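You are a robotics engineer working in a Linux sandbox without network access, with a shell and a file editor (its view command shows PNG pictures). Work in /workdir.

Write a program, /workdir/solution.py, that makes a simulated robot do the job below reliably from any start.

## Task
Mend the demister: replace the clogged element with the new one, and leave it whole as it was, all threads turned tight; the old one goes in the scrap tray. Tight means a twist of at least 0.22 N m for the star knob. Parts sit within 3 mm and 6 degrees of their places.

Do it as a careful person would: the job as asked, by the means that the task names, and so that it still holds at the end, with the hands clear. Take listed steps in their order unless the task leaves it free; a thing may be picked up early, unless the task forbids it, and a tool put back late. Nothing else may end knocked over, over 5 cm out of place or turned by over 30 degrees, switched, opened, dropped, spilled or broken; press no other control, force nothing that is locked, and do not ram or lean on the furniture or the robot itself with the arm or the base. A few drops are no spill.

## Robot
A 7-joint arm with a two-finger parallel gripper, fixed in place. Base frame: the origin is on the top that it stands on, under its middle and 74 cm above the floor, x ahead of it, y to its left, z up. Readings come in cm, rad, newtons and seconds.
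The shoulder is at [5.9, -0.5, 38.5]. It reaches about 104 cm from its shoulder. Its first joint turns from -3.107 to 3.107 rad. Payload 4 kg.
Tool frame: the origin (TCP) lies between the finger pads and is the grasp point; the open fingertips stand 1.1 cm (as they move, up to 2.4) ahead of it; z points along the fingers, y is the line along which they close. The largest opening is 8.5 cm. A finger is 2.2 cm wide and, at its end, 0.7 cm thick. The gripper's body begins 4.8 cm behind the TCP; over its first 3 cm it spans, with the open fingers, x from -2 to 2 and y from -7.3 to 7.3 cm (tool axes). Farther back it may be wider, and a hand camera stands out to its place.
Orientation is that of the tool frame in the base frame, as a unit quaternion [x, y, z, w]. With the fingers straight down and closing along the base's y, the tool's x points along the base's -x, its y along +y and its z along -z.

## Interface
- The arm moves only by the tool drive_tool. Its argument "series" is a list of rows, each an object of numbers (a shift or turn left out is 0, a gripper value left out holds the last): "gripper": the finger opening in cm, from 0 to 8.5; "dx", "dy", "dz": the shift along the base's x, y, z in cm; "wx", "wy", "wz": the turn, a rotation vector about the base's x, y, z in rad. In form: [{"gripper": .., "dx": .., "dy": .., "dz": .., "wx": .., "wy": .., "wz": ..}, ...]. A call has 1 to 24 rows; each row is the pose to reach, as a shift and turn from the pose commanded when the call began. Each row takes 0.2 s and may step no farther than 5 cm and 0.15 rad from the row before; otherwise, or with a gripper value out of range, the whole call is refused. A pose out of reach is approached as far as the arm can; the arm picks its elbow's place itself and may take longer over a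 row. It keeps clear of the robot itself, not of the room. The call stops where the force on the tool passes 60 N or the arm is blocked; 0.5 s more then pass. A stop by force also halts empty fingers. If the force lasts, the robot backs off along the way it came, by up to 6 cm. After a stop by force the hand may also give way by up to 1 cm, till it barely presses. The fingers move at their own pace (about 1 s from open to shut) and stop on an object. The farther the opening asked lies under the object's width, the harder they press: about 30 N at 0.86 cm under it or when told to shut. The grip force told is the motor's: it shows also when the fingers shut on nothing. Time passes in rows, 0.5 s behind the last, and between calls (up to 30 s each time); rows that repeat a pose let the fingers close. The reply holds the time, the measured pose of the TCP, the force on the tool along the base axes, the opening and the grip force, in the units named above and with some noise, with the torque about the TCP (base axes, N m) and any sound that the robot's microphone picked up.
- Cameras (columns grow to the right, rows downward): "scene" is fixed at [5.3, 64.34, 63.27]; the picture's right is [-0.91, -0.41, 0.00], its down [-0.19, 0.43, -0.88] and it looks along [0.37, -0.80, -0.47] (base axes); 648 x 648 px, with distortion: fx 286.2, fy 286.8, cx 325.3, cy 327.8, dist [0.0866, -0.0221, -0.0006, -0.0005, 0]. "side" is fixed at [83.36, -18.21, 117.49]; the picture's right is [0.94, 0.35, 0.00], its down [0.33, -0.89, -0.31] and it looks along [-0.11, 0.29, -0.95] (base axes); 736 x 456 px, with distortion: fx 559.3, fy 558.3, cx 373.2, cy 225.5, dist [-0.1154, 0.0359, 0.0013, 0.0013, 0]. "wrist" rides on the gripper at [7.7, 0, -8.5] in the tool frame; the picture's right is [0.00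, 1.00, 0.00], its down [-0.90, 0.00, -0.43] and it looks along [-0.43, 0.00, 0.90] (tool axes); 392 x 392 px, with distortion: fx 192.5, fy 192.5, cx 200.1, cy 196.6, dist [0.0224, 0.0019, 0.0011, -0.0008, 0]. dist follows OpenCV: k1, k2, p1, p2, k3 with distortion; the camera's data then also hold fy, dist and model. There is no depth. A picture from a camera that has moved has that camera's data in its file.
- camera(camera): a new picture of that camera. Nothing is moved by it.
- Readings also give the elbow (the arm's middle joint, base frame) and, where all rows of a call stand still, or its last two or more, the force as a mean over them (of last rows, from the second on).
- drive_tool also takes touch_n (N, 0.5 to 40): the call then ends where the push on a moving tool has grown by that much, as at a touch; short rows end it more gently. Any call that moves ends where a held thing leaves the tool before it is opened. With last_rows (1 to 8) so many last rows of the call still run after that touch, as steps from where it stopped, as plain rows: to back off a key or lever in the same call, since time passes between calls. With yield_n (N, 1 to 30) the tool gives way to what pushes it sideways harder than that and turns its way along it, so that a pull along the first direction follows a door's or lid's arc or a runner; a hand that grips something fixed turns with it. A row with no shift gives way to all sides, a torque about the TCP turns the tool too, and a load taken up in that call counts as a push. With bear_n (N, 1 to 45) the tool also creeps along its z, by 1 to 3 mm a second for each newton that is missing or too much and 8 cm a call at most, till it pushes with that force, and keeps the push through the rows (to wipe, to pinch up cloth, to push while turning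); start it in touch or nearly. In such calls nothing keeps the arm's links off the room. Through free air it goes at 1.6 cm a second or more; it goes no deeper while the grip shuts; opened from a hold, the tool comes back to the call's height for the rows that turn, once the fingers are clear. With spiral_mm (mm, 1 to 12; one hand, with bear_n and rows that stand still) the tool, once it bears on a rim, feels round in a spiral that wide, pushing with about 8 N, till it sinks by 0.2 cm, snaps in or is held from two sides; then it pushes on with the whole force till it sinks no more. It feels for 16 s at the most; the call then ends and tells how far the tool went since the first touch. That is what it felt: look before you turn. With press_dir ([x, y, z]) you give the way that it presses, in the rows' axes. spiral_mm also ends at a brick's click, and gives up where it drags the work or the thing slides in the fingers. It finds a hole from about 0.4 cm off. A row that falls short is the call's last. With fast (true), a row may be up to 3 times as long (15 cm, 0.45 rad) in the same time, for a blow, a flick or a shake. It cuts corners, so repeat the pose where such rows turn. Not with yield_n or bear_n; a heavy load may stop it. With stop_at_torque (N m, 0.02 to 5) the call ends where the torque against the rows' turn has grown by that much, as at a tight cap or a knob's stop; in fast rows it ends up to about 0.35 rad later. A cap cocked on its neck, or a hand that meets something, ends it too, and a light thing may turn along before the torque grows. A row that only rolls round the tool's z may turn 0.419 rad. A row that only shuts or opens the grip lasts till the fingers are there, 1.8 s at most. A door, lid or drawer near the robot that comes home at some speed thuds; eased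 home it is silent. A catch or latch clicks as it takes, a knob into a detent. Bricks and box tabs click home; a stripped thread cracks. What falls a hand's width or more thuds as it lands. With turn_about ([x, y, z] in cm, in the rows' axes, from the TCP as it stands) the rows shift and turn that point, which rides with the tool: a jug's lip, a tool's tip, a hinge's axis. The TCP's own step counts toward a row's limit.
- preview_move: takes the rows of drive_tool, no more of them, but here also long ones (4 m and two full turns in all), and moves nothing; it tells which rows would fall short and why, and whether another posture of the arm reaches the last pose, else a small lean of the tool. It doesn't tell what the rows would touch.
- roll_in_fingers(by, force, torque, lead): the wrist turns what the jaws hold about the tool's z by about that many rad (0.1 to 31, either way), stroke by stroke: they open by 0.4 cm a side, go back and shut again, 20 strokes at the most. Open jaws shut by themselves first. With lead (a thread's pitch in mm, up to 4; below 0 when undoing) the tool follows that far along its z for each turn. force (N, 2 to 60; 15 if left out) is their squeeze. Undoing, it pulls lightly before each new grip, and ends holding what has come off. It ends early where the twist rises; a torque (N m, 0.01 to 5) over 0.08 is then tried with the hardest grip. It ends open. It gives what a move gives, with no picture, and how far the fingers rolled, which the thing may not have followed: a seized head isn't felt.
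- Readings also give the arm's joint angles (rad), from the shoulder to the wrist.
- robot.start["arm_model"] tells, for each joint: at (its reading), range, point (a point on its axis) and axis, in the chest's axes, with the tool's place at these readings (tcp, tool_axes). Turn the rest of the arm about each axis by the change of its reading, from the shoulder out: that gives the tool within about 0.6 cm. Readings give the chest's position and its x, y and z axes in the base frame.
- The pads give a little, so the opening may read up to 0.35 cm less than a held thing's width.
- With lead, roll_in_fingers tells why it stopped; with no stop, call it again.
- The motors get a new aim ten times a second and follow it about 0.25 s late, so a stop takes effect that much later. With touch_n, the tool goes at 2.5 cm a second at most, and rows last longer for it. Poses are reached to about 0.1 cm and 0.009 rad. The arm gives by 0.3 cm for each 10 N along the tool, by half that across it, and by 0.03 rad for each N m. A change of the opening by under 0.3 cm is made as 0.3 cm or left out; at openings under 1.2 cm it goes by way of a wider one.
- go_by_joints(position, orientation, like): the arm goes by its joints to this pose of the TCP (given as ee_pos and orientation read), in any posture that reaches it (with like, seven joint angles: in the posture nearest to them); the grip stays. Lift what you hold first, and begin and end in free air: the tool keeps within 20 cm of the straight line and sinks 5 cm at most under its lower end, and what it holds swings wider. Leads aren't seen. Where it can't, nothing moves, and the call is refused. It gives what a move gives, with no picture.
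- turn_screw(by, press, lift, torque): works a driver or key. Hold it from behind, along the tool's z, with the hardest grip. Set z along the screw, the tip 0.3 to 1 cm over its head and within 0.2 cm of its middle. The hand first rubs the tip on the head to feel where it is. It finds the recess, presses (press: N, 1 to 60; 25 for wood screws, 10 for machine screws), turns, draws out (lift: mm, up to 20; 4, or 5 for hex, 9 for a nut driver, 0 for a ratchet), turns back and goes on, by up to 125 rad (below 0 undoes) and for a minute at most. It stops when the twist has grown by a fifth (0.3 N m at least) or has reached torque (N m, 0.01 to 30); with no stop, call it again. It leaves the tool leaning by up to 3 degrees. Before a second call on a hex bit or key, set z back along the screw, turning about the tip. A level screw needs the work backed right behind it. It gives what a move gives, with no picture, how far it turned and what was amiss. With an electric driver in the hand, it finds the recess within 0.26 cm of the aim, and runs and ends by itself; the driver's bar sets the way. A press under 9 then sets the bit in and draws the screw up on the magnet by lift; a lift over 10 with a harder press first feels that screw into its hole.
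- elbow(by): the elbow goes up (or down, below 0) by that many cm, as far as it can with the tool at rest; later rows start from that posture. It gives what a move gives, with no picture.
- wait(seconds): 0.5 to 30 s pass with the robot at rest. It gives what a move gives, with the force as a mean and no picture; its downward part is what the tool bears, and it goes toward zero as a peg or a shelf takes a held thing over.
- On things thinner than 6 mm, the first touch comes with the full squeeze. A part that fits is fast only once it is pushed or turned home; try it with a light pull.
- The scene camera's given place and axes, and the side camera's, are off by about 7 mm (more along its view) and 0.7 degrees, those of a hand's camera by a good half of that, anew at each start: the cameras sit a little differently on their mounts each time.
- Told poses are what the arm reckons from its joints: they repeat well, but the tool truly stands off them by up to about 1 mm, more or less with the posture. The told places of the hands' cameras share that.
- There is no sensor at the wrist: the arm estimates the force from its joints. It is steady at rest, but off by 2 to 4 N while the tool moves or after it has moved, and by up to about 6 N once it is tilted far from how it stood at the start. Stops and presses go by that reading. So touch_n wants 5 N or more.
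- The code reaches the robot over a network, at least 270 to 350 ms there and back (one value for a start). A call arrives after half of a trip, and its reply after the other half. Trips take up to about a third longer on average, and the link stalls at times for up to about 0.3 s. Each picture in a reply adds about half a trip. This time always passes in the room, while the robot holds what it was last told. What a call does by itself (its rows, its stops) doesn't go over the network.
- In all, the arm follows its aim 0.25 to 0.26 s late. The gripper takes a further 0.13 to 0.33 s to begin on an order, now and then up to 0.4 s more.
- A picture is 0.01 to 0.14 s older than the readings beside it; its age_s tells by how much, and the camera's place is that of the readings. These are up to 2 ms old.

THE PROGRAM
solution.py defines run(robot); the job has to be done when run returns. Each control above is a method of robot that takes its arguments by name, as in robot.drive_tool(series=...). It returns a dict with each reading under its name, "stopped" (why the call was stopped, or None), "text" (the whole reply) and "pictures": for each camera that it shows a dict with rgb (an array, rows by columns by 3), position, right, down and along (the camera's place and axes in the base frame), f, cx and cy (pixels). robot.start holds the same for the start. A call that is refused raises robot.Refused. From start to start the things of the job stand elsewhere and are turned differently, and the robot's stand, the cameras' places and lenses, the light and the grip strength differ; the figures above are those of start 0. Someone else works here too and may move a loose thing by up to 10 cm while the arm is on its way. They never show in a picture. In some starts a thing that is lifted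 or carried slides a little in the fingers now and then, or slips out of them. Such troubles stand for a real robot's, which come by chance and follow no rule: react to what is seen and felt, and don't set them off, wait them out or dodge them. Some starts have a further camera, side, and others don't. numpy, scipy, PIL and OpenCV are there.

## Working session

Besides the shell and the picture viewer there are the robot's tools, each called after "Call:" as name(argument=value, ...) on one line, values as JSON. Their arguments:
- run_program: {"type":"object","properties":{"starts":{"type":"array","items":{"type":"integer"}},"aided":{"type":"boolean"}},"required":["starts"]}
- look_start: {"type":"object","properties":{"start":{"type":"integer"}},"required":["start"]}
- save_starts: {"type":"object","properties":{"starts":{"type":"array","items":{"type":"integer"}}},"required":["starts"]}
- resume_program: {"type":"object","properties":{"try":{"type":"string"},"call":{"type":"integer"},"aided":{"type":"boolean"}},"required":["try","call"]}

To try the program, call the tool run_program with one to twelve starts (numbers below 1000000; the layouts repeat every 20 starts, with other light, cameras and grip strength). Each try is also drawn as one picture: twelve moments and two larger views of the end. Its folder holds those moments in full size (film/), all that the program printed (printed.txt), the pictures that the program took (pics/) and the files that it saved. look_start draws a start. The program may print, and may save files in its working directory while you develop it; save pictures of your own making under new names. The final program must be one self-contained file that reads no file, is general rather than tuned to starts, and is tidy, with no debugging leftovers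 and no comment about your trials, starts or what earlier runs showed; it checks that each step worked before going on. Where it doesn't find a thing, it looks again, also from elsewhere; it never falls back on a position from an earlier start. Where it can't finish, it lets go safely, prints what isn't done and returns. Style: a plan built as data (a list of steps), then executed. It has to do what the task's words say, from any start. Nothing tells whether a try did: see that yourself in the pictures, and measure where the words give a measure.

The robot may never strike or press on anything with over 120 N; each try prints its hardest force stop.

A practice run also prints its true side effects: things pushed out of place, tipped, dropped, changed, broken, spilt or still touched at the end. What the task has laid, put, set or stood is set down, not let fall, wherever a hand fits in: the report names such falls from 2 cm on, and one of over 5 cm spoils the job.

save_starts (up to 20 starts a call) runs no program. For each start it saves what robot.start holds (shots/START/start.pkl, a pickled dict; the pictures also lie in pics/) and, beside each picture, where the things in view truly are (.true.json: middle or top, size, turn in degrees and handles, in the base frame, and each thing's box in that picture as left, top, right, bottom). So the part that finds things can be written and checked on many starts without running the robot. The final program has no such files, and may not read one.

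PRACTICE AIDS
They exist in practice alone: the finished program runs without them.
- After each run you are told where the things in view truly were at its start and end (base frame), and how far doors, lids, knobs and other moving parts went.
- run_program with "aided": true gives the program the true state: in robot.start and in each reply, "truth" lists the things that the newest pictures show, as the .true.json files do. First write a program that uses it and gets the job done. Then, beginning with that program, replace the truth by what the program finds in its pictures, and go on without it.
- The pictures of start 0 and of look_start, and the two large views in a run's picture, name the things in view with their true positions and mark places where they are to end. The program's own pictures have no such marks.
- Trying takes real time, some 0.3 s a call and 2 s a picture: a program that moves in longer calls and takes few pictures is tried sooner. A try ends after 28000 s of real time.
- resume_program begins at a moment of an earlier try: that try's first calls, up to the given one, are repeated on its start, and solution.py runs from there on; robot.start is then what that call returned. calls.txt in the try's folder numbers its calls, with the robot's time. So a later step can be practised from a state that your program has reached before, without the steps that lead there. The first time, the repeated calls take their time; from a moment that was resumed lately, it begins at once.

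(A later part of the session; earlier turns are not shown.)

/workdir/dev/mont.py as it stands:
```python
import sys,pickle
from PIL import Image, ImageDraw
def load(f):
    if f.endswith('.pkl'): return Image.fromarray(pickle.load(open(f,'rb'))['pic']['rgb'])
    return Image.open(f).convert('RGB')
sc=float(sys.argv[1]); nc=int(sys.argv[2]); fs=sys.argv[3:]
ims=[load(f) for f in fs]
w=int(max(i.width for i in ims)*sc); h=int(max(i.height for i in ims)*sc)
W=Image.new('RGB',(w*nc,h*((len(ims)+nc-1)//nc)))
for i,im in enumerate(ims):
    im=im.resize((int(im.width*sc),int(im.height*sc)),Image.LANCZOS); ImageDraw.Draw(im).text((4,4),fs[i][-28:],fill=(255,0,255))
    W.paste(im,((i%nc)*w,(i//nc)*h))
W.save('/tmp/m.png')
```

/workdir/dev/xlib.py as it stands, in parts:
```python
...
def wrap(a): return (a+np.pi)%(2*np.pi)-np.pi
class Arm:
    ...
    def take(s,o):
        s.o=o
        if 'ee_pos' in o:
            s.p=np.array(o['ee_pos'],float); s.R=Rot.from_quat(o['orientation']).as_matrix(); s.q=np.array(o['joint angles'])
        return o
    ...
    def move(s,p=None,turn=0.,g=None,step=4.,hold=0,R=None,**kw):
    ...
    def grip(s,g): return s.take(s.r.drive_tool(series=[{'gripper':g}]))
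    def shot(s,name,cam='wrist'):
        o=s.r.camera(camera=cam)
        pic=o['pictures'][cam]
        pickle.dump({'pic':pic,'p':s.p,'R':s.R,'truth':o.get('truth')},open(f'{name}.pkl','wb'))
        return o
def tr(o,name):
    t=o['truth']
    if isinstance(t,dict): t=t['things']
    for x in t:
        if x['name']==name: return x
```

```bash
cd /workdir/dev; cat > e5.py <<'EOF'
def run(robot):
    A=Arm(robot)
    def el():
        t=tr(A.o,'element') or tr(robot.camera(camera='side'),'element')
        return (np.array(t['centre']),t['tilt']) if t else (None,None)
    k=np.array(tr(robot.start,'star knob')['centre'])[:2]
    e=np.array(tr(robot.start,'element')['centre'])[:2]
    az=np.arctan2(e[1],e[0]-6)
    A.move([*e,30],turn=-A.q[6]*0.9)
    b=k+np.array([-10,-18.]); 
    spots=[b,b+[14,0]]
    A.move([*e,20]); A.shot('a')
    for i in range(10):
        robot.camera(camera='wrist'); A.take(robot.wait(seconds=.5))
        c,t=el()
        if c is None or t>10: print('lying',c,t); A.shot('lying'); return
        A.move([*c[:2],12],g=8.5)
        c2,t=el()
        if np.linalg.norm(c2-c)>.3: print('moved',c,c2,A.o['t']); c=c2; A.move([*c[:2],12])
        z=(6.4,4.5)[i%2]
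        A.move([*c[:2],z]); A.grip(0.0)
        s=spots[i%2]; log=[f'{i} z{z} f{A.o["grasp_force"]}']
        for p in ([*c[:2],24],[*s,24],[*s,z+1.5]):
            A.move(p,step=3); c2,t=el(); log.append(f'{np.round(c2-A.p,1) if c2 is not None else None} {t}')
            if A.o['stopped']: log.append(str(A.p)+A.o['text'].split('1.0]]')[-1]); break
        print(*log,A.o['t'])
        if not A.o['stopped']:
            A.move([*s,z-1.5],step=.4,touch_n=6)
        A.grip(8.5); A.move([*A.p[:2],20])
EOF
cat xlib.py e5.py > ../solution.py
```

```text
(no output)
```

Call:
run_program(starts=[3,7,10,13,23,27], aided=true)

```text
start 3: the program ran to its end; ended at 195 s after 110 calls; force stops 0; side effects: none; picture: runs/006_start3/film.png
truly, at the start (base frame, cm): element middle [57.4, 7.8, 3.0], turned -117.0 degrees; filter hood middle [55.0, 29.0, 9.5], turned 0.0 degrees; star knob middle [55.0, 29.0, 15.7], turned 0.0 degrees; scrap tray top [24.0, 31.0, 0.4], turned 0.0 degrees
truly, at the end (base frame, cm): element middle [59.1, 10.9, 3.0], turned -122.0 degrees; filter hood middle [55.0, 29.0, 9.5], turned 0.0 degrees; star knob middle [55.0, 29.0, 15.7], turned 0.0 degrees; scrap tray top [24.0, 31.0, 0.4], turned 0.0 degrees; scrap tray middle [24.0, 31.0, 2.0], turned 0.0 degrees
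0 z6.4 f27.4 [ 0.  -0.  -3.4] 0 [ 0.   0.  -3.4] 0 [ 0.   0.  -3.4] 0 19.0
1 z4.5 f28.0 [-0.1 -0.  -1.4] 0 [-0.   0.  -1.5] 1 [-0.  -0.  -1.5] 1 37.5
2 z6.4 f27.8 [ 0.  -0.1 -3.4] 0 [ 0.1 -0.  -3.4] 0 [ 0.  -0.  -3.4] 0 59.0
3 z4.5 f27.4 [  1.1   0.7 -13.1] 0 [45.03 10.97 16.13]
stopped in row 5: the held thing left the tool; the commanded pose is now the measured one 74.3
4 z6.4 f27.0 [ 0.  -0.  -3.4] 0 [ 0.   0.  -3.4] 1 [ 0.   0.  -3.4] 0 92.6
5 z4.5 f27.2 [ 0.  -0.  -1.6] 0 [-0.   0.  -1.5] 0 [-0.   0.  -1.5] 0 113.9
6 z6.4 f27.9 [ 0.1 -0.  -3.4] 1 [ 0.   0.  -3.3] 1 [ 0.   0.1 -3.4] 0 133.6
7 z4.5 f27.5 [ 0.   0.  -1.6] 1 [ 0.   0.  -1.6] 0 [ 0.  -0.  -1.6] 0 152.4
8 z6.4 f27.5 [-0.1 -0.  -3.4] 0 [-0.1  0.1 -3.3] 0 [ 0.   0.  -3.4] 0 171.1
9 z4.5 f28.0 [ 0.  -0.1 -1.6] 0 [ 0.  -0.  -1.5] 0 [ 0.1 -0.  -1.6] 0 189.8

start 7: the program ran to its end; ended at 195 s after 112 calls; force stops 0; side effects: none; picture: runs/006_start7/film.png
truly, at the start (base frame, cm): element middle [49.9, 13.7, 3.0], turned -13.0 degrees; filter hood middle [50.0, 29.0, 9.5], turned 0.0 degrees; star knob middle [50.0, 29.0, 15.7], turned 0.0 degrees; scrap tray top [19.0, 31.0, 0.4], turned 0.0 degrees
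truly, at the end (base frame, cm): element middle [54.0, 10.9, 3.0], turned -22.0 degrees; filter hood middle [50.0, 29.0, 9.5], turned 0.0 degrees; star knob middle [50.0, 29.0, 15.7], turned 0.0 degrees; scrap tray top [19.0, 31.0, 0.4], turned 0.0 degrees; scrap tray middle [19.0, 31.0, 2.0], turned 0.0 degrees
0 z6.4 f39.5 [-0.   0.  -3.4] 0 [-0.   0.  -3.4] 0 [ 0.   0.  -3.4] 0 18.2
1 z4.5 f39.6 [ 0.1 -0.  -1.6] 0 [ 0.   0.  -1.5] 0 [ -3.2   1.9 -11.6] 0 [53.92 10.95 14.56]
heard: thud
stopped in row 4: the held thing left the tool; the commanded pose is now the measured one 36.7
2 z6.4 f40.5 [ 0.   0.  -3.4] 0 [ 0.   0.  -3.3] 0 [ 0.1 -0.  -3.6] 0 53.2
3 z4.5 f39.8 [ 0.  -0.1 -3.2] 1 [ 0.1 -0.1 -3.2] 1 [-0.1 -0.1 -3.2] 0 71.3
4 z6.4 f39.8 [ 0.   0.  -3.4] 0 [ 0.1  0.  -3.3] 0 [ 0.   0.  -3.4] 0 89.0
5 z4.5 f39.7 [ 0.1  0.1 -1.6] 0 [ 0.1  0.  -1.6] 1 [ 0.1  0.1 -1.6] 0 109.2
6 z6.4 f39.7 [-0.1 -0.1 -3.5] 0 [ 0.  -0.  -3.4] 0 [-0.1 -0.1 -3.5] 0 129.5
7 z4.5 f38.9 [ 0.  0. -2.] 0 [-0.  0. -2.] 0 [ 0.1 -0.  -2. ] 0 148.5
8 z6.4 f40.0 [ 0.1  0.1 -3.5] 0 [ 0.1  0.  -3.4] 0 [ 0.   0.  -3.5] 1 169.3
9 z4.5 f39.8 [ 0.1 -0.1 -1.8] 0 [-0.1 -0.  -1.8] 0 [ 0.  -0.  -1.8] 0 190.0

start 10: the program ran to its end; ended at 208 s after 114 calls; force stops 0; side effects: none; picture: runs/006_start10/film.png
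truly, at the start (base frame, cm): element middle [65.5, 3.5, 3.0], turned 176.0 degrees; filter hood middle [60.0, 24.0, 9.5], turned 0.0 degrees; star knob middle [60.0, 24.0, 15.7], turned 0.0 degrees; scrap tray top [29.0, 26.0, 0.4], turned 0.0 degrees; scrap tray middle [29.0, 26.0, 2.0], turned 0.0 degrees
truly, at the end (base frame, cm): element middle [64.0, 6.0, 3.0], turned 175.0 degrees; filter hood middle [60.0, 24.0, 9.5], turned 0.0 degrees; star knob middle [60.0, 24.0, 15.7], turned 0.0 degrees; scrap tray top [29.0, 26.0, 0.4], turned 0.0 degrees; scrap tray middle [29.0, 26.0, 2.0], turned 0.0 degrees
0 z6.4 f27.8 [-0.   0.  -3.3] 0 [ 0.   0.  -3.4] 1 [-0.   0.1 -3.4] 0 19.1
1 z4.5 f27.7 [-0.  -0.  -1.5] 0 [ 0.1 -0.  -1.5] 0 [-0.   0.  -1.4] 0 37.9
2 z6.4 f26.6 [ 0.  -0.  -3.5] 0 [ 0.  -0.  -3.5] 0 [-0.  -0.  -3.5] 0 58.0
3 z4.5 f27.5 [ 0.   0.  -1.5] 0 [-0.  -0.  -1.5] 0 [ 0.   0.  -1.5] 0 80.0
moved [64.  6.  3.] [68.3  6.7  3. ] 89.1
4 z6.4 f22.3 [  4.3   1.2 -20.9] 0 [ 22.7   1.9 -21. ] 0 [22.5  2.  -4.9] 0 102.2
5 z4.5 f26.6 [ 0.  -0.  -1.5] 1 [-0.  -0.1 -1.5] 0 [-0.1 -0.  -1.5] 0 123.2
6 z6.4 f27.1 [ 0.  -0.  -3.5] 0 [ 0.  -0.  -3.4] 0 [ 0.   0.  -3.4] 0 143.6
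7 z4.5 f25.9 [ 0.   0.  -1.5] 0 [-0.1  0.  -1.5] 0 [-0.   0.1 -1.6] 0 163.2
8 z6.4 f27.7 [ 0.   0.  -3.4] 0 [ 0.   0.  -3.4] 0 [ 0.   0.  -3.4] 0 183.1
9 z4.5 f27.8 [-0.   0.  -1.5] 0 [ 0.   0.  -1.5] 0 [-0.   0.  -1.5] 0 202.1

start 13: the program ran to its end; ended at 203 s after 113 calls; force stops 0; side effects: none; picture: runs/006_start13/film.png
truly, at the start (base frame, cm): element middle [72.7, 13.5, 3.0], turned -115.0 degrees; filter hood middle [60.0, 24.0, 9.5], turned 0.0 degrees; star knob middle [60.0, 24.0, 15.7], turned 0.0 degrees; scrap tray top [29.0, 26.0, 0.4], turned 0.0 degrees; scrap tray middle [29.0, 26.0, 2.0], turned 0.0 degrees
truly, at the end (base frame, cm): element middle [64.1, 6.0, 3.0], turned -115.0 degrees; filter hood middle [60.0, 24.0, 9.5], turned 0.0 degrees; star knob middle [60.0, 24.0, 15.7], turned 0.0 degrees; scrap tray top [29.0, 26.0, 0.4], turned 0.0 degrees; scrap tray middle [29.0, 26.0, 2.0], turned 0.0 degrees
0 z6.4 f37.4 [-0.1 -0.1 -3.4] 0 [ 0.1 -0.  -3.4] 0 [ 0.  -0.  -3.4] 0 19.3
1 z4.5 f37.9 [ 0.   0.  -1.6] 0 [ 0.  -0.  -1.6] 0 [ 0.  -0.1 -1.5] 0 38.2
2 z6.4 f38.2 [ 0.   0.  -3.4] 0 [ 0.   0.  -3.5] 0 [ 0.   0.  -3.5] 0 58.1
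3 z4.5 f38.0 [ 0.  -0.  -1.5] 0 [-0.  -0.1 -1.6] 1 [ 0.1  0.  -1.5] 0 76.6
4 z6.4 f37.7 [ 0.1  0.  -3.3] 0 [ 0.1  0.  -3.4] 1 [ 0.1  0.1 -3.3] 0 97.5
5 z4.5 f37.2 [ 0.1 -0.  -1.5] 0 [ 0.1 -0.  -1.5] 1 [ 0.  -0.  -1.5] 1 117.8
6 z6.4 f37.5 [ 0.  -0.  -3.4] 0 [ 0.  -0.1 -3.4] 0 [ 0.   0.  -3.4] 0 139.1
7 z4.5 f37.8 [ 0.1  0.  -3.7] 1 [ 0.1 -0.  -3.6] 1 [ 0.1  0.  -3.6] 0 158.7
8 z6.4 f37.7 [ 0.  -0.1 -3.4] 0 [ 0.  -0.  -3.4] 0 [ 0.  -0.  -3.5] 0 177.1
9 z4.5 f37.6 [ 0.   0.  -1.4] 0 [ 0.  -0.  -1.4] 0 [ 0.  -0.  -2.1] 0 196.8

start 23: the program ran to its end; ended at 215 s after 113 calls; force stops 0; side effects: none; picture: runs/006_start23/film.png
truly, at the start (base frame, cm): element middle [57.4, 7.8, 3.0], turned -117.0 degrees; filter hood middle [55.0, 29.0, 9.5], turned 0.0 degrees; star knob middle [55.0, 29.0, 15.7], turned 0.0 degrees; scrap tray top [24.0, 31.0, 0.4], turned 0.0 degrees
truly, at the end (base frame, cm): element middle [59.0, 11.0, 3.0], turned -114.0 degrees; filter hood middle [55.0, 29.0, 9.5], turned 0.0 degrees; star knob middle [55.0, 29.0, 15.7], turned 0.0 degrees; scrap tray top [24.0, 31.0, 0.4], turned 0.0 degrees; scrap tray middle [24.0, 31.0, 2.0], turned 0.0 degrees
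0 z6.4 f26.3 [ 0.   0.  -3.4] 0 [ 0.  -0.  -3.4] 0 [-0.  -0.1 -3.4] 1 19.3
1 z4.5 f26.6 [ 0.   0.  -1.5] 0 [ 0.1  0.1 -1.5] 0 [ 0.   0.1 -1.5] 0 38.9
2 z6.4 f26.2 [ 0.1  0.1 -3.4] 0 [ 0.1  0.1 -3.3] 0 [ 0.1  0.1 -3.3] 0 59.8
3 z4.5 f26.9 [ 0.   0.  -1.6] 0 [ 0.   0.  -1.6] 0 [ 0.  -0.  -1.5] 0 81.2
4 z6.4 f26.6 [ 0.   0.  -3.3] 0 [ 0.   0.  -3.4] 0 [ 0.  -0.  -3.4] 0 103.3
5 z4.5 f26.3 [-0.1 -0.  -1.6] 0 [ 0.   0.  -1.6] 0 [ 0.   0.  -1.6] 0 126.5
6 z6.4 f26.4 [-0.   0.  -3.4] 0 [ 0.   0.1 -3.4] 0 [ 0.  -0.  -3.4] 0 145.8
7 z4.5 f26.1 [ 0.   0.1 -1.6] 0 [ 0.   0.1 -1.6] 0 [ 0.1  0.1 -1.5] 0 165.8
8 z6.4 f27.0 [-0.   0.  -3.3] 0 [ 0.  -0.  -3.3] 0 [-0.  -0.  -3.3] 0 188.0
9 z4.5 f26.7 [-0.  -0.  -1.5] 0 [-0.  -0.  -1.5] 0 [-0.   0.  -1.5] 0 208.5

start 27: the program ran to its end; ended at 197 s after 113 calls; force stops 0; side effects: none; picture: runs/006_start27/film.png
truly, at the start (base frame, cm): element middle [49.9, 13.7, 3.0], turned -13.0 degrees; filter hood middle [50.0, 29.0, 9.5], turned 0.0 degrees; star knob middle [50.0, 29.0, 15.7], turned 0.0 degrees; scrap tray top [19.0, 31.0, 0.4], turned 0.0 degrees
truly, at the end (base frame, cm): element middle [54.1, 11.0, 3.0], turned -18.0 degrees; filter hood middle [50.0, 29.0, 9.5], turned 0.0 degrees; star knob middle [50.0, 29.0, 15.7], turned 0.0 degrees; scrap tray top [19.0, 31.0, 0.4], turned 0.0 degrees; scrap tray middle [19.0, 31.0, 2.0], turned 0.0 degrees
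0 z6.4 f39.4 [-0.   0.  -3.4] 0 [-0.   0.  -3.3] 0 [-0.1  0.  -3.3] 0 18.2
1 z4.5 f39.8 [-0.  -0.  -1.6] 0 [-0.   0.  -1.6] 0 [-0.1  0.  -1.6] 0 37.2
2 z6.4 f38.4 [-0.   0.1 -3.9] 0 [ 0.   0.1 -3.9] 0 [ 0.   0.2 -3.9] 1 56.9
3 z4.5 f39.8 [-0.   0.1 -1.6] 0 [ 0.1  0.1 -1.6] 0 [ 0.   0.1 -1.6] 1 75.2
4 z6.4 f38.9 [-0.  -0.  -3.8] 0 [-0.1 -0.  -3.8] 0 [-0.   0.  -3.8] 0 93.5
5 z4.5 f38.8 [-0.1  0.  -1.6] 0 [-0.1 -0.1 -1.5] 0 [-0.1  0.  -1.5] 0 111.6
6 z6.4 f38.1 [ 0.   0.  -3.4] 0 [-0.1 -0.  -3.4] 0 [-0.1 -0.  -3.4] 0 132.5
7 z4.5 f38.7 [ 0.1  0.2 -1.6] 0 [ 0.   0.1 -1.6] 0 [ 0.   0.2 -1.5] 0 152.8
8 z6.4 f38.5 [ 0.   0.1 -3.4] 0 [-0.   0.1 -3.4] 0 [-0.   0.1 -3.5] 0 172.1
9 z4.5 f39.1 [-0.1  0.1 -1.5] 0 [-0.1  0.  -1.5] 0 [-0.1 -0.  -1.5] 0 191.3
```

```bash
cd /workdir/runs; for d in $(ls -d */ | tail -6); do echo $d; cat $d/printed.txt | cut -c1-260; done
```

```text
006_start10/
0 z6.4 f27.8 [-0.   0.  -3.3] 0 [ 0.   0.  -3.4] 1 [-0.   0.1 -3.4] 0 19.1
1 z4.5 f27.7 [-0.  -0.  -1.5] 0 [ 0.1 -0.  -1.5] 0 [-0.   0.  -1.4] 0 37.9
2 z6.4 f26.6 [ 0.  -0.  -3.5] 0 [ 0.  -0.  -3.5] 0 [-0.  -0.  -3.5] 0 58.0
3 z4.5 f27.5 [ 0.   0.  -1.5] 0 [-0.  -0.  -1.5] 0 [ 0.   0.  -1.5] 0 80.0
moved [64.  6.  3.] [68.3  6.7  3. ] 89.1
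4 z6.4 f22.3 [  4.3   1.2 -20.9] 0 [ 22.7   1.9 -21. ] 0 [22.5  2.  -4.9] 0 102.2
5 z4.5 f26.6 [ 0.  -0.  -1.5] 1 [-0.  -0.1 -1.5] 0 [-0.1 -0.  -1.5] 0 123.2
6 z6.4 f27.1 [ 0.  -0.  -3.5] 0 [ 0.  -0.  -3.4] 0 [ 0.   0.  -3.4] 0 143.6
7 z4.5 f25.9 [ 0.   0.  -1.5] 0 [-0.1  0.  -1.5] 0 [-0.   0.1 -1.6] 0 163.2
8 z6.4 f27.7 [ 0.   0.  -3.4] 0 [ 0.   0.  -3.4] 0 [ 0.   0.  -3.4] 0 183.1
9 z4.5 f27.8 [-0.   0.  -1.5] 0 [ 0.   0.  -1.5] 0 [-0.   0.  -1.5] 0 202.1
006_start13/
0 z6.4 f37.4 [-0.1 -0.1 -3.4] 0 [ 0.1 -0.  -3.4] 0 [ 0.  -0.  -3.4] 0 19.3
1 z4.5 f37.9 [ 0.   0.  -1.6] 0 [ 0.  -0.  -1.6] 0 [ 0.  -0.1 -1.5] 0 38.2
2 z6.4 f38.2 [ 0.   0.  -3.4] 0 [ 0.   0.  -3.5] 0 [ 0.   0.  -3.5] 0 58.1
3 z4.5 f38.0 [ 0.  -0.  -1.5] 0 [-0.  -0.1 -1.6] 1 [ 0.1  0.  -1.5] 0 76.6
4 z6.4 f37.7 [ 0.1  0.  -3.3] 0 [ 0.1  0.  -3.4] 1 [ 0.1  0.1 -3.3] 0 97.5
5 z4.5 f37.2 [ 0.1 -0.  -1.5] 0 [ 0.1 -0.  -1.5] 1 [ 0.  -0.  -1.5] 1 117.8
6 z6.4 f37.5 [ 0.  -0.  -3.4] 0 [ 0.  -0.1 -3.4] 0 [ 0.   0.  -3.4] 0 139.1
7 z4.5 f37.8 [ 0.1  0.  -3.7] 1 [ 0.1 -0.  -3.6] 1 [ 0.1  0.  -3.6] 0 158.7
8 z6.4 f37.7 [ 0.  -0.1 -3.4] 0 [ 0.  -0.  -3.4] 0 [ 0.  -0.  -3.5] 0 177.1
9 z4.5 f37.6 [ 0.   0.  -1.4] 0 [ 0.  -0.  -1.4] 0 [ 0.  -0.  -2.1] 0 196.8
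006_start23/
0 z6.4 f26.3 [ 0.   0.  -3.4] 0 [ 0.  -0.  -3.4] 0 [-0.  -0.1 -3.4] 1 19.3
1 z4.5 f26.6 [ 0.   0.  -1.5] 0 [ 0.1  0.1 -1.5] 0 [ 0.   0.1 -1.5] 0 38.9
2 z6.4 f26.2 [ 0.1  0.1 -3.4] 0 [ 0.1  0.1 -3.3] 0 [ 0.1  0.1 -3.3] 0 59.8
3 z4.5 f26.9 [ 0.   0.  -1.6] 0 [ 0.   0.  -1.6] 0 [ 0.  -0.  -1.5] 0 81.2
4 z6.4 f26.6 [ 0.   0.  -3.3] 0 [ 0.   0.  -3.4] 0 [ 0.  -0.  -3.4] 0 103.3
5 z4.5 f26.3 [-0.1 -0.  -1.6] 0 [ 0.   0.  -1.6] 0 [ 0.   0.  -1.6] 0 126.5
6 z6.4 f26.4 [-0.   0.  -3.4] 0 [ 0.   0.1 -3.4] 0 [ 0.  -0.  -3.4] 0 145.8
7 z4.5 f26.1 [ 0.   0.1 -1.6] 0 [ 0.   0.1 -1.6] 0 [ 0.1  0.1 -1.5] 0 165.8
8 z6.4 f27.0 [-0.   0.  -3.3] 0 [ 0.  -0.  -3.3] 0 [-0.  -0.  -3.3] 0 188.0
9 z4.5 f26.7 [-0.  -0.  -1.5] 0 [-0.  -0.  -1.5] 0 [-0.   0.  -1.5] 0 208.5
006_start27/
0 z6.4 f39.4 [-0.   0.  -3.4] 0 [-0.   0.  -3.3] 0 [-0.1  0.  -3.3] 0 18.2
1 z4.5 f39.8 [-0.  -0.  -1.6] 0 [-0.   0.  -1.6] 0 [-0.1  0.  -1.6] 0 37.2
2 z6.4 f38.4 [-0.   0.1 -3.9] 0 [ 0.   0.1 -3.9] 0 [ 0.   0.2 -3.9] 1 56.9
3 z4.5 f39.8 [-0.   0.1 -1.6] 0 [ 0.1  0.1 -1.6] 0 [ 0.   0.1 -1.6] 1 75.2
4 z6.4 f38.9 [-0.  -0.  -3.8] 0 [-0.1 -0.  -3.8] 0 [-0.   0.  -3.8] 0 93.5
5 z4.5 f38.8 [-0.1  0.  -1.6] 0 [-0.1 -0.1 -1.5] 0 [-0.1  0.  -1.5] 0 111.6
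6 z6.4 f38.1 [ 0.   0.  -3.4] 0 [-0.1 -0.  -3.4] 0 [-0.1 -0.  -3.4] 0 132.5
7 z4.5 f38.7 [ 0.1  0.2 -1.6] 0 [ 0.   0.1 -1.6] 0 [ 0.   0.2 -1.5] 0 152.8
8 z6.4 f38.5 [ 0.   0.1 -3.4] 0 [-0.   0.1 -3.4] 0 [-0.   0.1 -3.5] 0 172.1
9 z4.5 f39.1 [-0.1  0.1 -1.5] 0 [-0.1  0.  -1.5] 0 [-0.1 -0.  -1.5] 0 191.3
006_start3/
0 z6.4 f27.4 [ 0.  -0.  -3.4] 0 [ 0.   0.  -3.4] 0 [ 0.   0.  -3.4] 0 19.0
1 z4.5 f28.0 [-0.1 -0.  -1.4] 0 [-0.   0.  -1.5] 1 [-0.  -0.  -1.5] 1 37.5
2 z6.4 f27.8 [ 0.  -0.1 -3.4] 0 [ 0.1 -0.  -3.4] 0 [ 0.  -0.  -3.4] 0 59.0
3 z4.5 f27.4 [  1.1   0.7 -13.1] 0 [45.03 10.97 16.13]
stopped in row 5: the held thing left the tool; the commanded pose is now the measured one 74.3
4 z6.4 f27.0 [ 0.  -0.  -3.4] 0 [ 0.   0.  -3.4] 1 [ 0.   0.  -3.4] 0 92.6
5 z4.5 f27.2 [ 0.  -0.  -1.6] 0 [-0.   0.  -1.5] 0 [-0.   0.  -1.5] 0 113.9
6 z6.4 f27.9 [ 0.1 -0.  -3.4] 1 [ 0.   0.  -3.3] 1 [ 0.   0.1 -3.4] 0 133.6
7 z4.5 f27.5 [ 0.   0.  -1.6] 1 [ 0.   0.  -1.6] 0 [ 0.  -0.  -1.6] 0 152.4
8 z6.4 f27.5 [-0.1 -0.  -3.4] 0 [-0.1  0.1 -3.3] 0 [ 0.   0.  -3.4] 0 171.1
9 z4.5 f28.0 [ 0.  -0.1 -1.6] 0 [ 0.  -0.  -1.5] 0 [ 0.1 -0.  -1.6] 0 189.8
006_start7/
0 z6.4 f39.5 [-0.   0.  -3.4] 0 [-0.   0.  -3.4] 0 [ 0.   0.  -3.4] 0 18.2
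1 z4.5 f39.6 [ 0.1 -0.  -1.6] 0 [ 0.   0.  -1.5] 0 [ -3.2   1.9 -11.6] 0 [53.92 10.95 14.56]
heard: thud
stopped in row 4: the held thing left the tool; the commanded pose is now the measured one 36.7
2 z6.4 f40.5 [ 0.   0.  -3.4] 0 [ 0.   0.  -3.3] 0 [ 0.1 -0.  -3.6] 0 53.2
3 z4.5 f39.8 [ 0.  -0.1 -3.2] 1 [ 0.1 -0.1 -3.2] 1 [-0.1 -0.1 -3.2] 0 71.3
4 z6.4 f39.8 [ 0.   0.  -3.4] 0 [ 0.1  0.  -3.3] 0 [ 0.   0.  -3.4] 0 89.0
5 z4.5 f39.7 [ 0.1  0.1 -1.6] 0 [ 0.1  0.  -1.6] 1 [ 0.1  0.1 -1.6] 0 109.2
6 z6.4 f39.7 [-0.1 -0.1 -3.5] 0 [ 0.  -0.  -3.4] 0 [-0.1 -0.1 -3.5] 0 129.5
7 z4.5 f38.9 [ 0.  0. -2.] 0 [-0.  0. -2.] 0 [ 0.1 -0.  -2. ] 0 148.5
8 z6.4 f40.0 [ 0.1  0.1 -3.5] 0 [ 0.1  0.  -3.4] 0 [ 0.   0.  -3.5] 1 169.3
9 z4.5 f39.8 [ 0.1 -0.1 -1.8] 0 [-0.1 -0.  -1.8] 0 [ 0.  -0.  -1.8] 0 190.0
```

```bash
cd /workdir/dev; cat > e6.py <<'EOF'
def run(robot):
    A=Arm(robot); N=[0]
    rng=np.random.default_rng(int(abs(A.p[0]*100)))
    def shot(tag,cam='wrist'):
        o=robot.camera(camera=cam); N[0]+=1
        pickle.dump({'pic':o['pictures'][cam],'p':A.p,'R':A.R,'gap':A.o['finger_gap'],'truth':o.get('truth')},open(f'd{N[0]:02d}_{tag}.pkl','wb')); A.T=o
    def azi(p): return np.arctan2(p[1],p[0]-6)
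    def go(p,rel=0,**kw):
        cur=azi(A.p)+A.q[6]+wrap(A.yaw-azi(A.p)-A.q[6])
        A.move(p,turn=azi(p)+rel-cur,**kw)
    def where(n):
        t=tr(A.T,n) or tr(robot.camera(camera='side'),n); return np.array(t['centre']) if t else None
    def clamp(c,z):
        d=np.array(c[:2])-[6,0]; r=np.linalg.norm(d); d*=np.clip(r,32,66)/r
        return [d[0]+6,d[1],z]
    t=tr(robot.start,'star knob'); k=np.array(t['centre'])[:2]; by=np.radians(t['yaw'])
    B=np.array([[np.cos(by),-np.sin(by)],[np.sin(by),np.cos(by)]])
    e=np.array(tr(robot.start,'element')['centre'])
    s=np.sign(A.q[6]); p0=[*A.p[:2],45]
    for rel in (1.2*s,-.6*s,-2.2*s): go(p0,rel); shot('turn')
    for rel in (-2.2*s,-.75*s,.75*s,2.2*s): go(clamp(k,42) if np.hypot(k[0]-6,k[1])<58 else [*((k-[6,0])*.93+[6,0]),42],rel); shot('survey')
    for rel,z in ((2.2*s,25),(.75*s,19),(-.75*s,25),(-2.2*s,19),(0,19)): go([*k,z],rel); shot('cal')
    go([*k,25]); 
    for rel in (-1,1): go(clamp(e,22),rel); shot('new_view')
    go([*k,25]); go([*k,16.6]); shot('knob_pre')
    for i in range(6):
        o=A.take(robot.roll_in_fingers(by=-31,lead=-1.25,force=20,torque=1.0))
        if o['stopped']: break
    print(i,o['stopped'])
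    shot('knob_off')
    spots=[k+B@v for v in ([-15,-9],[-2,-17],[13,-14],[-14,12],[-24,-12],[-3,15],[15,0])]
    spots=[q for q in spots if np.linalg.norm(q-e[:2])>11 and 33<np.hypot(q[0]-6,q[1])<68]
    spec=[('star knob',None,2.5,6.5),('filter hood',11.2,6.6,8.5),('baffle disc',13.35,2.75,4.5),('clogged element',11.05,6.45,7)]
    for j,(n,z,zt,g) in enumerate(spec):
        tag=n.split()[0]
        if z:
            go([*k,22],g=g); shot(tag+'_stud22'); go([*k,z]); shot(tag+'_pre'); A.grip(0); 
        A.move([*k,zt+18],step=2); go([*k,zt+18]); shot(tag+'_held')
        if j==3 or j>=len(spots): q=np.array(tr(robot.start,'scrap tray').get('top') or tr(robot.start,'scrap tray')['centre'])[:2]; zt+=.4
        else: q=spots[j]
        go([*q,zt+18]); shot(tag+'_held2'); go([*q,zt+2.5]); A.move([*q,zt-1],step=.4,touch_n=6); A.grip(g); shot(tag+'_down'); go([*q,zt+6]); shot(tag+'_above'); go([*q,22],1,g=8.5); shot(tag+'_view')
    go([*k,24]); shot('empty')
    spec=[('element',0,6.45,7)]+spec
    for n,z,zt,g in spec:
        tag=n.split()[0]; c=where(n)
        if c is None or np.hypot(c[0]-6,c[1])>70: continue
        go([*c[:2],23],g=g); shot(tag+'_v'); c=where(n); go([*c[:2],zt+.4*(n[0]=='c')]); shot(tag+'_pre'); A.grip(0); go([*c[:2],zt+18]); go([*k,zt+18]); shot(tag+'_over')
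        if n[0]=='c': c=np.array([*(k+B@[-17,2]),0])
        q=k+(c[:2]-k)*rng.uniform(.4,.9); go([*q,zt+18]); d=c[:2]-k; d/=np.linalg.norm(d); v=rng.uniform(1,3)
        robot.drive_tool(series=[dict(dx=d[0]*.01,dy=0,gripper=g)] if 0 else [dict(dx=d[0]*v*i,dy=d[1]*v*i,gripper=g) for i in range(1,5)]); A.take(robot.wait(seconds=2)); A.grip(8.5)
        shot(tag+'_fell'); c=where(n); t=tr(A.T,n); print(n,np.round(q+d*v*3,1),round(v,1),t and (t['centre'],t['tilt']))
        if c is None or c[2]<-1: continue
        for rel in (-1,1): go(clamp(c,22),rel); shot(tag+'_fallen')
EOF
cat xlib.py e6.py > ../solution.py
```

```text
(no output)
```

Call:
run_program(starts=[1,2,4,8,9,10,11,12,14,15,17,19], aided=true)

```text
start 1: the program ran to its end; ended at 484 s after 175 calls; force stops 0; side effects: none; picture: runs/007_start1/film.png
truly, at the start (base frame, cm): element middle [17.1, 42.4, 3.0], turned 43.0 degrees; filter hood middle [34.6, 29.0, 9.5], turned -135.0 degrees; star knob middle [34.6, 29.0, 15.7], turned -135.0 degrees; scrap tray top [58.0, 49.5, 0.4], turned -135.0 degrees
truly, at the end (base frame, cm): element middle [15.9, 43.0, 3.0], turned 39.0 degrees; baffle disc middle [27.0, 41.5, 0.8], turned -94.0 degrees; filter hood middle [56.0, 24.8, 3.0], turned -157.0 degrees; star knob middle [13.0, 55.3, 1.4], turned 41.0 degrees; clogged element middle [58.1, 49.5, 3.4], turned -136.0 degrees; scrap tray top [58.0, 49.5, 0.4], turned -135.0 degrees; scrap tray middle [58.0, 49.5, 2.0], turned -135.0 degrees
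2 it has come off its thread and is still held
element [22.3 38.4] 1.2 ([15.9, 43.0, 3.0], 0)
star knob [39.9 49.3] 2.0 ([13.0, 55.3, 1.4], 0)
filter hood [56.4 30.7] 2.1 ([56.0, 24.8, 3.0], 90)
baffle disc [40.3 45.9] 1.6 ([27.0, 41.5, 0.8], 0)

start 2: the program ran to its end; ended at 493 s after 174 calls; force stops 0; side effects: fl clogged was dropped, not set down; picture: runs/007_start2/film.png
truly, at the start (base frame, cm): element middle [77.4, 10.0, 3.0], turned 1.0 degrees; filter hood middle [60.0, 24.0, 9.5], turned 0.0 degrees; star knob middle [60.0, 24.0, 15.7], turned 0.0 degrees; scrap tray top [29.0, 26.0, 0.4], turned 0.0 degrees
truly, at the end (base frame, cm): element middle [77.4, 10.0, 3.0], turned 1.0 degrees; baffle disc middle [51.2, 27.3, 1.2], turned -14.0 degrees; filter hood middle [41.4, 45.4, 2.9], turned 43.0 degrees; star knob middle [71.5, -6.2, 1.4], turned -144.0 degrees; clogged element middle [41.2, 25.8, 2.2], turned 91.0 degrees; scrap tray top [29.0, 26.0, 0.4], turned 0.0 degrees; scrap tray middle [29.0, 26.0, 2.0], turned 0.0 degrees; safety goggles middle [24.0, 61.0, 3.7], turned 12.0 degrees
2 it has come off its thread and is still held
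star knob [48.8 17.3] 1.8 ([71.5, -6.2, 1.4], 180)
filter hood [42.9 42.7] 2.3 ([41.4, 45.4, 2.9], 90)
baffle disc [38.4 25.5] 1.2 ([51.2, 27.3, 1.2], 11)
clogged element [41.9 26.1] 1.2 ([41.2, 25.8, 2.2], 90)

start 4: the program ran to its end; ended at 462 s after 182 calls; force stops 0; side effects: none; picture: runs/007_start4/film.png
truly, at the start (base frame, cm): element middle [65.2, 34.5, 3.0], turned 176.0 degrees; filter hood middle [60.0, 24.0, 9.5], turned 0.0 degrees; star knob middle [60.0, 24.0, 15.7], turned 0.0 degrees; scrap tray top [29.0, 26.0, 0.4], turned 0.0 degrees
truly, at the end (base frame, cm): 
2 it has come off its thread and is still held
element [65.  34.1] 1.4 ([65.2, 34.5, 3.0], 0)
star knob [47.6 16.5] 1.3 ([50.0, 17.8, 1.4], 0)
filter hood [58.3 10.1] 2.1 ([66.2, 8.5, 3.0], 90)
baffle disc [54.5  8.3] 2.7 None

start 8: the program ran to its end; ended at 502 s after 188 calls; force stops 0; side effects: fl knob on the floor; fl clogged was dropped, not set down; picture: runs/007_start8/film.png
truly, at the start (base frame, cm): element middle [62.0, 33.6, 3.0], turned 114.0 degrees; filter hood middle [50.0, 29.0, 9.5], turned 0.0 degrees; star knob middle [50.0, 29.0, 15.7], turned 0.0 degrees; scrap tray top [19.0, 31.0, 0.4], turned 0.0 degrees; scrap tray middle [19.0, 31.0, 2.0], turned 0.0 degrees; safety goggles middle [14.0, 66.0, 3.7], turned 12.0 degrees; kitchen roll middle [-7.0, 66.0, 11.5], turned 0.0 degrees
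truly, at the end (base frame, cm): element middle [61.1, 27.0, 2.3], turned -171.0 degrees; baffle disc middle [63.9, 12.1, 0.8], turned -17.0 degrees; filter hood middle [21.4, 10.8, 3.0], turned -151.0 degrees; clogged element middle [31.5, 24.3, 2.3], turned -9.0 degrees; scrap tray top [19.0, 31.0, 0.4], turned 0.0 degrees; scrap tray middle [19.0, 31.0, 2.0], turned 0.0 degrees
2 it has come off its thread and is still held
element [61.6 33.4] 1.2 ([61.1, 27.0, 2.3], 90)
star knob [34.2 19.6] 2.5 ([97.4, -62.4, -72.4], 55)
filter hood [48.  10.9] 2.3 ([21.4, 10.8, 3.0], 90)
baffle disc [63.7 14.3] 2.1 ([63.9, 12.1, 0.8], 0)
clogged element [29.5 31.4] 2.1 ([31.5, 24.3, 2.3], 90)

start 9: the program ran to its end; ended at 494 s after 187 calls; force stops 0; side effects: fl hood on the floor; fl clogged was dropped, not set down; picture: runs/007_start9/film.png
truly, at the start (base frame, cm): element middle [64.6, 29.7, 3.0], turned 144.0 degrees; filter hood middle [40.0, 29.0, 9.5], turned 0.0 degrees; star knob middle [40.0, 29.0, 15.7], turned 0.0 degrees; scrap tray top [9.0, 31.0, 0.4], turned 0.0 degrees
truly, at the end (base frame, cm): element middle [58.8, 26.0, 3.0], turned 130.0 degrees; baffle disc middle [31.5, 37.4, 0.8], turned 93.0 degrees; filter hood middle [74.6, 11.2, -71.0], turned -40.0 degrees; star knob middle [16.0, 22.9, 2.1], turned -142.0 degrees; clogged element middle [29.0, 23.2, 2.3], turned 0.0 degrees; scrap tray top [9.0, 31.0, 0.4], turned 0.0 degrees; scrap tray middle [9.0, 31.0, 2.0], turned 0.0 degrees; leaflet middle [53.1, 48.2, 13.3], turned -2.0 degrees
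2 it has come off its thread and is still held
element [59.1 29.5] 2.5 ([58.8, 26.0, 3.0], 0)
star knob [37.5  8.1] 2.6 ([16.0, 22.9, 2.1], 90)
filter hood [50.7 17.3] 2.0 ([74.6, 11.2, -71.0], 90)
baffle disc [27.3 40. ] 1.7 ([31.5, 37.4, 0.8], 180)
clogged element [27.6 30.5] 1.6 ([29.0, 23.2, 2.3], 90)

start 10: the program ran to its end; ended at 507 s after 192 calls; force stops 0; side effects: fl clogged was dropped, not set down; picture: runs/007_start10/film.png
truly, at the start (base frame, cm): element middle [65.5, 3.5, 3.0], turned 176.0 degrees; filter hood middle [60.0, 24.0, 9.5], turned 0.0 degrees; star knob middle [60.0, 24.0, 15.7], turned 0.0 degrees; scrap tray top [29.0, 26.0, 0.4], turned 0.0 degrees; scrap tray middle [29.0, 26.0, 2.0], turned 0.0 degrees
truly, at the end (base frame, cm): element middle [61.3, 12.5, 3.0], turned 175.0 degrees; baffle disc middle [56.3, 41.1, 0.8], turned 0.0 degrees; filter hood middle [48.7, 14.1, 3.0], turned 174.0 degrees; star knob middle [60.9, -2.8, 1.4], turned -109.0 degrees; clogged element middle [41.5, 21.7, 2.3], turned -38.0 degrees; scrap tray top [29.0, 26.0, 0.4], turned 0.0 degrees; scrap tray middle [29.0, 26.0, 2.0], turned 0.0 degrees; safety goggles middle [24.0, 61.0, 3.7], turned 12.0 degrees
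2 it has come off its thread and is still held
element [64.1  8.8] 1.4 ([61.3, 12.5, 3.0], 0)
star knob [45.7 15.4] 1.1 ([60.9, -2.8, 1.4], 180)
filter hood [45.6 36.4] 1.9 ([44.4, 14.9, 3.0], 90)
baffle disc [56.1 43.5] 2.1 ([56.3, 41.1, 0.8], 0)
clogged element [41.7 26.2] 2.7 ([41.5, 21.7, 2.3], 90)

start 11: the program ran to its end; ended at 461 s after 159 calls; force stops 0; side effects: fl clogged was dropped, not set down; picture: runs/007_start11/film.png
truly, at the start (base frame, cm): element middle [-1.0, -77.3, 3.0], turned 59.0 degrees; filter hood middle [19.0, -60.0, 9.5], turned -90.0 degrees; star knob middle [19.0, -60.0, 15.7], turned -90.0 degrees; scrap tray top [21.0, -29.0, 0.4], turned -90.0 degrees; scrap tray middle [21.0, -29.0, 2.0], turned -90.0 degrees
truly, at the end (base frame, cm): element middle [-1.0, -77.3, 3.0], turned 59.0 degrees; baffle disc middle [31.1, -46.0, 0.8], turned -69.0 degrees; filter hood middle [4.2, -64.2, 3.0], turned -161.0 degrees; star knob middle [37.6, -37.7, 1.6], turned -3.0 degrees; clogged element middle [17.3, -44.5, 3.0], turned -78.0 degrees; scrap tray top [21.0, -29.0, 0.4], turned -90.0 degrees; scrap tray middle [21.0, -29.0, 2.0], turned -90.0 degrees; safety goggles middle [56.0, -24.0, 3.7], turned -78.0 degrees
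2 it has come off its thread and is still held
star knob [ 10.1 -45.1] 2.5 ([37.6, -37.7, 1.6], 54)
filter hood [  6.3 -58.5] 1.8 ([4.2, -64.2, 3.0], 90)
clogged element [ 21.4 -39.5] 2.7 ([17.3, -44.5, 3.0], 0)

start 12: the program ran to its end; ended at 512 s after 192 calls; force stops 0; side effects: fl clogged was dropped, not set down; picture: runs/007_start12/film.png
truly, at the start (base frame, cm): element middle [46.1, 15.8, 3.0], turned -153.0 degrees; filter hood middle [55.0, 24.0, 9.5], turned 0.0 degrees; star knob middle [55.0, 24.0, 15.7], turned 0.0 degrees; scrap tray top [24.0, 26.0, 0.4], turned 0.0 degrees; scrap tray middle [24.0, 26.0, 2.0], turned 0.0 degrees
truly, at the end (base frame, cm): element middle [44.8, 14.5, 3.0], turned -143.0 degrees; baffle disc middle [47.1, 33.6, 0.8], turned 144.0 degrees; filter hood middle [70.0, 6.3, 3.0], turned 33.0 degrees; star knob middle [58.0, 16.9, 1.6], turned -50.0 degrees; clogged element middle [38.5, 20.6, 3.0], turned 5.0 degrees; scrap tray top [24.0, 26.0, 0.4], turned 0.0 degrees; scrap tray middle [24.0, 26.0, 2.0], turned 0.0 degrees
2 it has come off its thread and is still held
element [42.2 12.2] 2.7 ([44.8, 14.5, 3.0], 0)
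star knob [52.4  2.1] 2.8 ([58.0, 16.9, 1.6], 56)
filter hood [67.1 11. ] 2.8 ([70.0, 6.3, 3.0], 90)
baffle disc [41.7 35.3] 2.3 ([43.5, 29.3, 0.8], 180)
clogged element [37.7 26. ] 2.2 ([38.5, 20.6, 3.0], 0)

start 14: the program ran to its end; ended at 479 s after 175 calls; force stops 0; side effects: fl clogged was dropped, not set down; picture: runs/007_start14/film.png
truly, at the start (base frame, cm): element middle [70.1, 34.8, 3.0], turned 56.0 degrees; filter hood middle [55.0, 29.0, 9.5], turned 0.0 degrees; star knob middle [55.0, 29.0, 15.7], turned 0.0 degrees; scrap tray top [24.0, 31.0, 0.4], turned 0.0 degrees; scrap tray middle [24.0, 31.0, 2.0], turned 0.0 degrees
truly, at the end (base frame, cm): element middle [70.1, 34.8, 3.0], turned 56.0 degrees; baffle disc middle [64.5, 19.4, 0.8], turned -45.0 degrees; filter hood middle [18.1, 0.4, 3.0], turned 26.0 degrees; star knob middle [30.9, 14.5, 1.4], turned 98.0 degrees; clogged element middle [41.8, 33.9, 3.0], turned -59.0 degrees; scrap tray top [24.0, 31.0, 0.4], turned 0.0 degrees; scrap tray middle [24.0, 31.0, 2.0], turned 0.0 degrees; safety goggles middle [19.0, 66.0, 3.7], turned 12.0 degrees
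2 it has come off its thread and is still held
star knob [39.1 19.4] 1.4 ([34.7, 14.5, 1.4], 0)
filter hood [53.  11.2] 1.5 ([18.1, 0.4, 3.0], 90)
baffle disc [65.2 17.9] 1.3 ([64.5, 19.4, 0.8], 0)
clogged element [39.9 30.8] 2.4 ([41.8, 33.9, 3.0], 0)

start 15: the program ran to its end; ended at 517 s after 192 calls; force stops 0; side effects: fl clogged was dropped, not set down; picture: runs/007_start15/film.png
truly, at the start (base frame, cm): element middle [52.8, 39.0, 3.0], turned 92.0 degrees; filter hood middle [55.0, 24.0, 9.5], turned 0.0 degrees; star knob middle [55.0, 24.0, 15.7], turned 0.0 degrees; scrap tray top [24.0, 26.0, 0.4], turned 0.0 degrees
truly, at the end (base frame, cm): element middle [51.5, 41.1, 3.0], turned 84.0 degrees; baffle disc middle [64.2, 14.4, 0.8], turned -8.0 degrees; filter hood middle [35.3, 22.5, 2.9], turned -168.0 degrees; star knob middle [31.2, 39.2, 1.4], turned -150.0 degrees; clogged element middle [40.0, 33.1, 2.3], turned 128.0 degrees; scrap tray top [24.0, 26.0, 0.4], turned 0.0 degrees; scrap tray middle [24.0, 26.0, 2.0], turned 0.0 degrees; safety goggles middle [19.0, 61.0, 3.7], turned 12.0 degrees
2 it has come off its thread and is still held
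element [52.6 40.2] 1.7 ([51.5, 41.1, 3.0], 0)
star knob [42.3 16.3] 2.1 ([31.2, 39.2, 1.4], 0)
filter hood [52.7  3.1] 2.4 ([40.7, 26.0, 3.0], 90)
baffle disc [67.2 10.9] 1.7 ([64.2, 14.4, 0.8], 0)
clogged element [41.2 25.6] 1.4 ([40.0, 33.1, 2.3], 90)

start 17: the program ran to its end; ended at 467 s after 172 calls; force stops 0; side effects: none; picture: runs/007_start17/film.png
truly, at the start (base frame, cm): element middle [66.0, 25.5, 3.0], turned -11.0 degrees; filter hood middle [55.0, 24.0, 9.5], turned 0.0 degrees; star knob middle [55.0, 24.0, 15.7], turned 0.0 degrees; scrap tray top [24.0, 26.0, 0.4], turned 0.0 degrees
truly, at the end (base frame, cm): 
2 it has come off its thread and is still held
element [66.8 25.6] 1.6 ([71.4, 20.6, 2.3], 90)
star knob [38.4 14. ] 1.4 ([39.5, 14.7, 1.4], 0)
filter hood [52.5  3.2] 2.1 ([52.1, 6.9, 4.9], 0)
baffle disc [66.5 11.7] 1.5 None

start 19: the program ran to its end; ended at 489 s after 187 calls; force stops 1, the hardest at 78 N; side effects: fl knob on the floor; fl clogged was dropped, not set down; picture: runs/007_start19/film.png
truly, at the start (base frame, cm): element middle [34.5, 39.0, 3.0], turned -164.0 degrees; filter hood middle [24.0, 35.0, 9.5], turned -90.0 degrees; star knob middle [24.0, 35.0, 15.7], turned -90.0 degrees; scrap tray top [26.0, 66.0, 0.4], turned -90.0 degrees; scrap tray middle [26.0, 66.0, 2.0], turned -90.0 degrees
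truly, at the end (base frame, cm): element middle [37.1, 33.3, 2.3], turned -141.0 degrees; baffle disc middle [21.9, 48.7, 0.8], turned 130.0 degrees; filter hood middle [-4.2, 86.7, 3.0], turned 107.0 degrees; star knob middle [-104.8, 53.6, -71.9], turned 26.0 degrees; clogged element middle [28.7, 52.0, 3.0], turned 168.0 degrees; scrap tray top [26.0, 66.0, 0.4], turned -90.0 degrees; scrap tray middle [26.0, 66.0, 2.0], turned -90.0 degrees; safety goggles middle [61.0, 71.0, 3.7], turned -78.0 degrees
2 it has come off its thread and is still held
element [35.2 39.3] 1.4 ([37.1, 33.3, 2.3], 90)
star knob [15.6 49. ] 2.4 ([-104.8, 53.6, -71.9], 90)
filter hood [13.9 36.2] 1.0 ([-3.8, 85.4, 3.0], 90)
baffle disc [11.9 59.3] 1.1 ([21.9, 48.7, 0.8], 0)
clogged element [26. 52.] 1.2 ([28.7, 52.0, 3.0], 0)
```

```bash
cd /workdir/runs; python3 /workdir/dev/mont.py 0.9 6 007_*/d05_survey.pkl 007_*/d*_baffle_view.pkl; ls 007_start8 | tr '\n' ' '
```

```text
calls.txt d01_turn.pkl d02_turn.pkl d03_turn.pkl d04_survey.pkl d05_survey.pkl d06_survey.pkl d07_survey.pkl d08_cal.pkl d09_cal.pkl d10_cal.pkl d11_cal.pkl d12_cal.pkl d13_new_view.pkl d14_new_view.pkl d15_knob_pre.pkl d16_knob_off.pkl d17_star_held.pkl d18_star_held2.pkl d19_star_down.pkl d20_star_above.pkl d21_star_view.pkl d22_filter_stud22.pkl d23_filter_pre.pkl d24_filter_held.pkl d25_filter_held2.pkl d26_filter_down.pkl d27_filter_above.pkl d28_filter_view.pkl d29_baffle_stud22.pkl d30_baffle_pre.pkl d31_baffle_held.pkl d32_baffle_held2.pkl d33_baffle_down.pkl d34_baffle_above.pkl d35_baffle_view.pkl d36_clogged_stud22.pkl d37_clogged_pre.pkl d38_clogged_held.pkl d39_clogged_held2.pkl d40_clogged_down.pkl d41_clogged_above.pkl d42_clogged_view.pkl d43_empty.pkl d44_element_v.pkl d45_element_pre.pkl d46_element_over.pkl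 d47_element_fell.pkl d48_element_fallen.pkl d49_element_fallen.pkl d50_star_v.pkl d51_star_pre.pkl d52_star_over.pkl d53_star_fell.pkl d54_filter_v.pkl d55_filter_pre.pkl d56_filter_over.pkl d57_filter_fell.pkl d58_filter_fallen.pkl d59_filter_fallen.pkl d60_baffle_v.pkl d61_baffle_pre.pkl d62_baffle_over.pkl d63_baffle_fell.pkl d64_baffle_fallen.pkl d65_baffle_fallen.pkl d66_clogged_v.pkl d67_clogged_pre.pkl d68_clogged_over.pkl d69_clogged_fell.pkl d70_clogged_fallen.pkl d71_clogged_fallen.pkl film film.png pics printed.txt solution.py 
```

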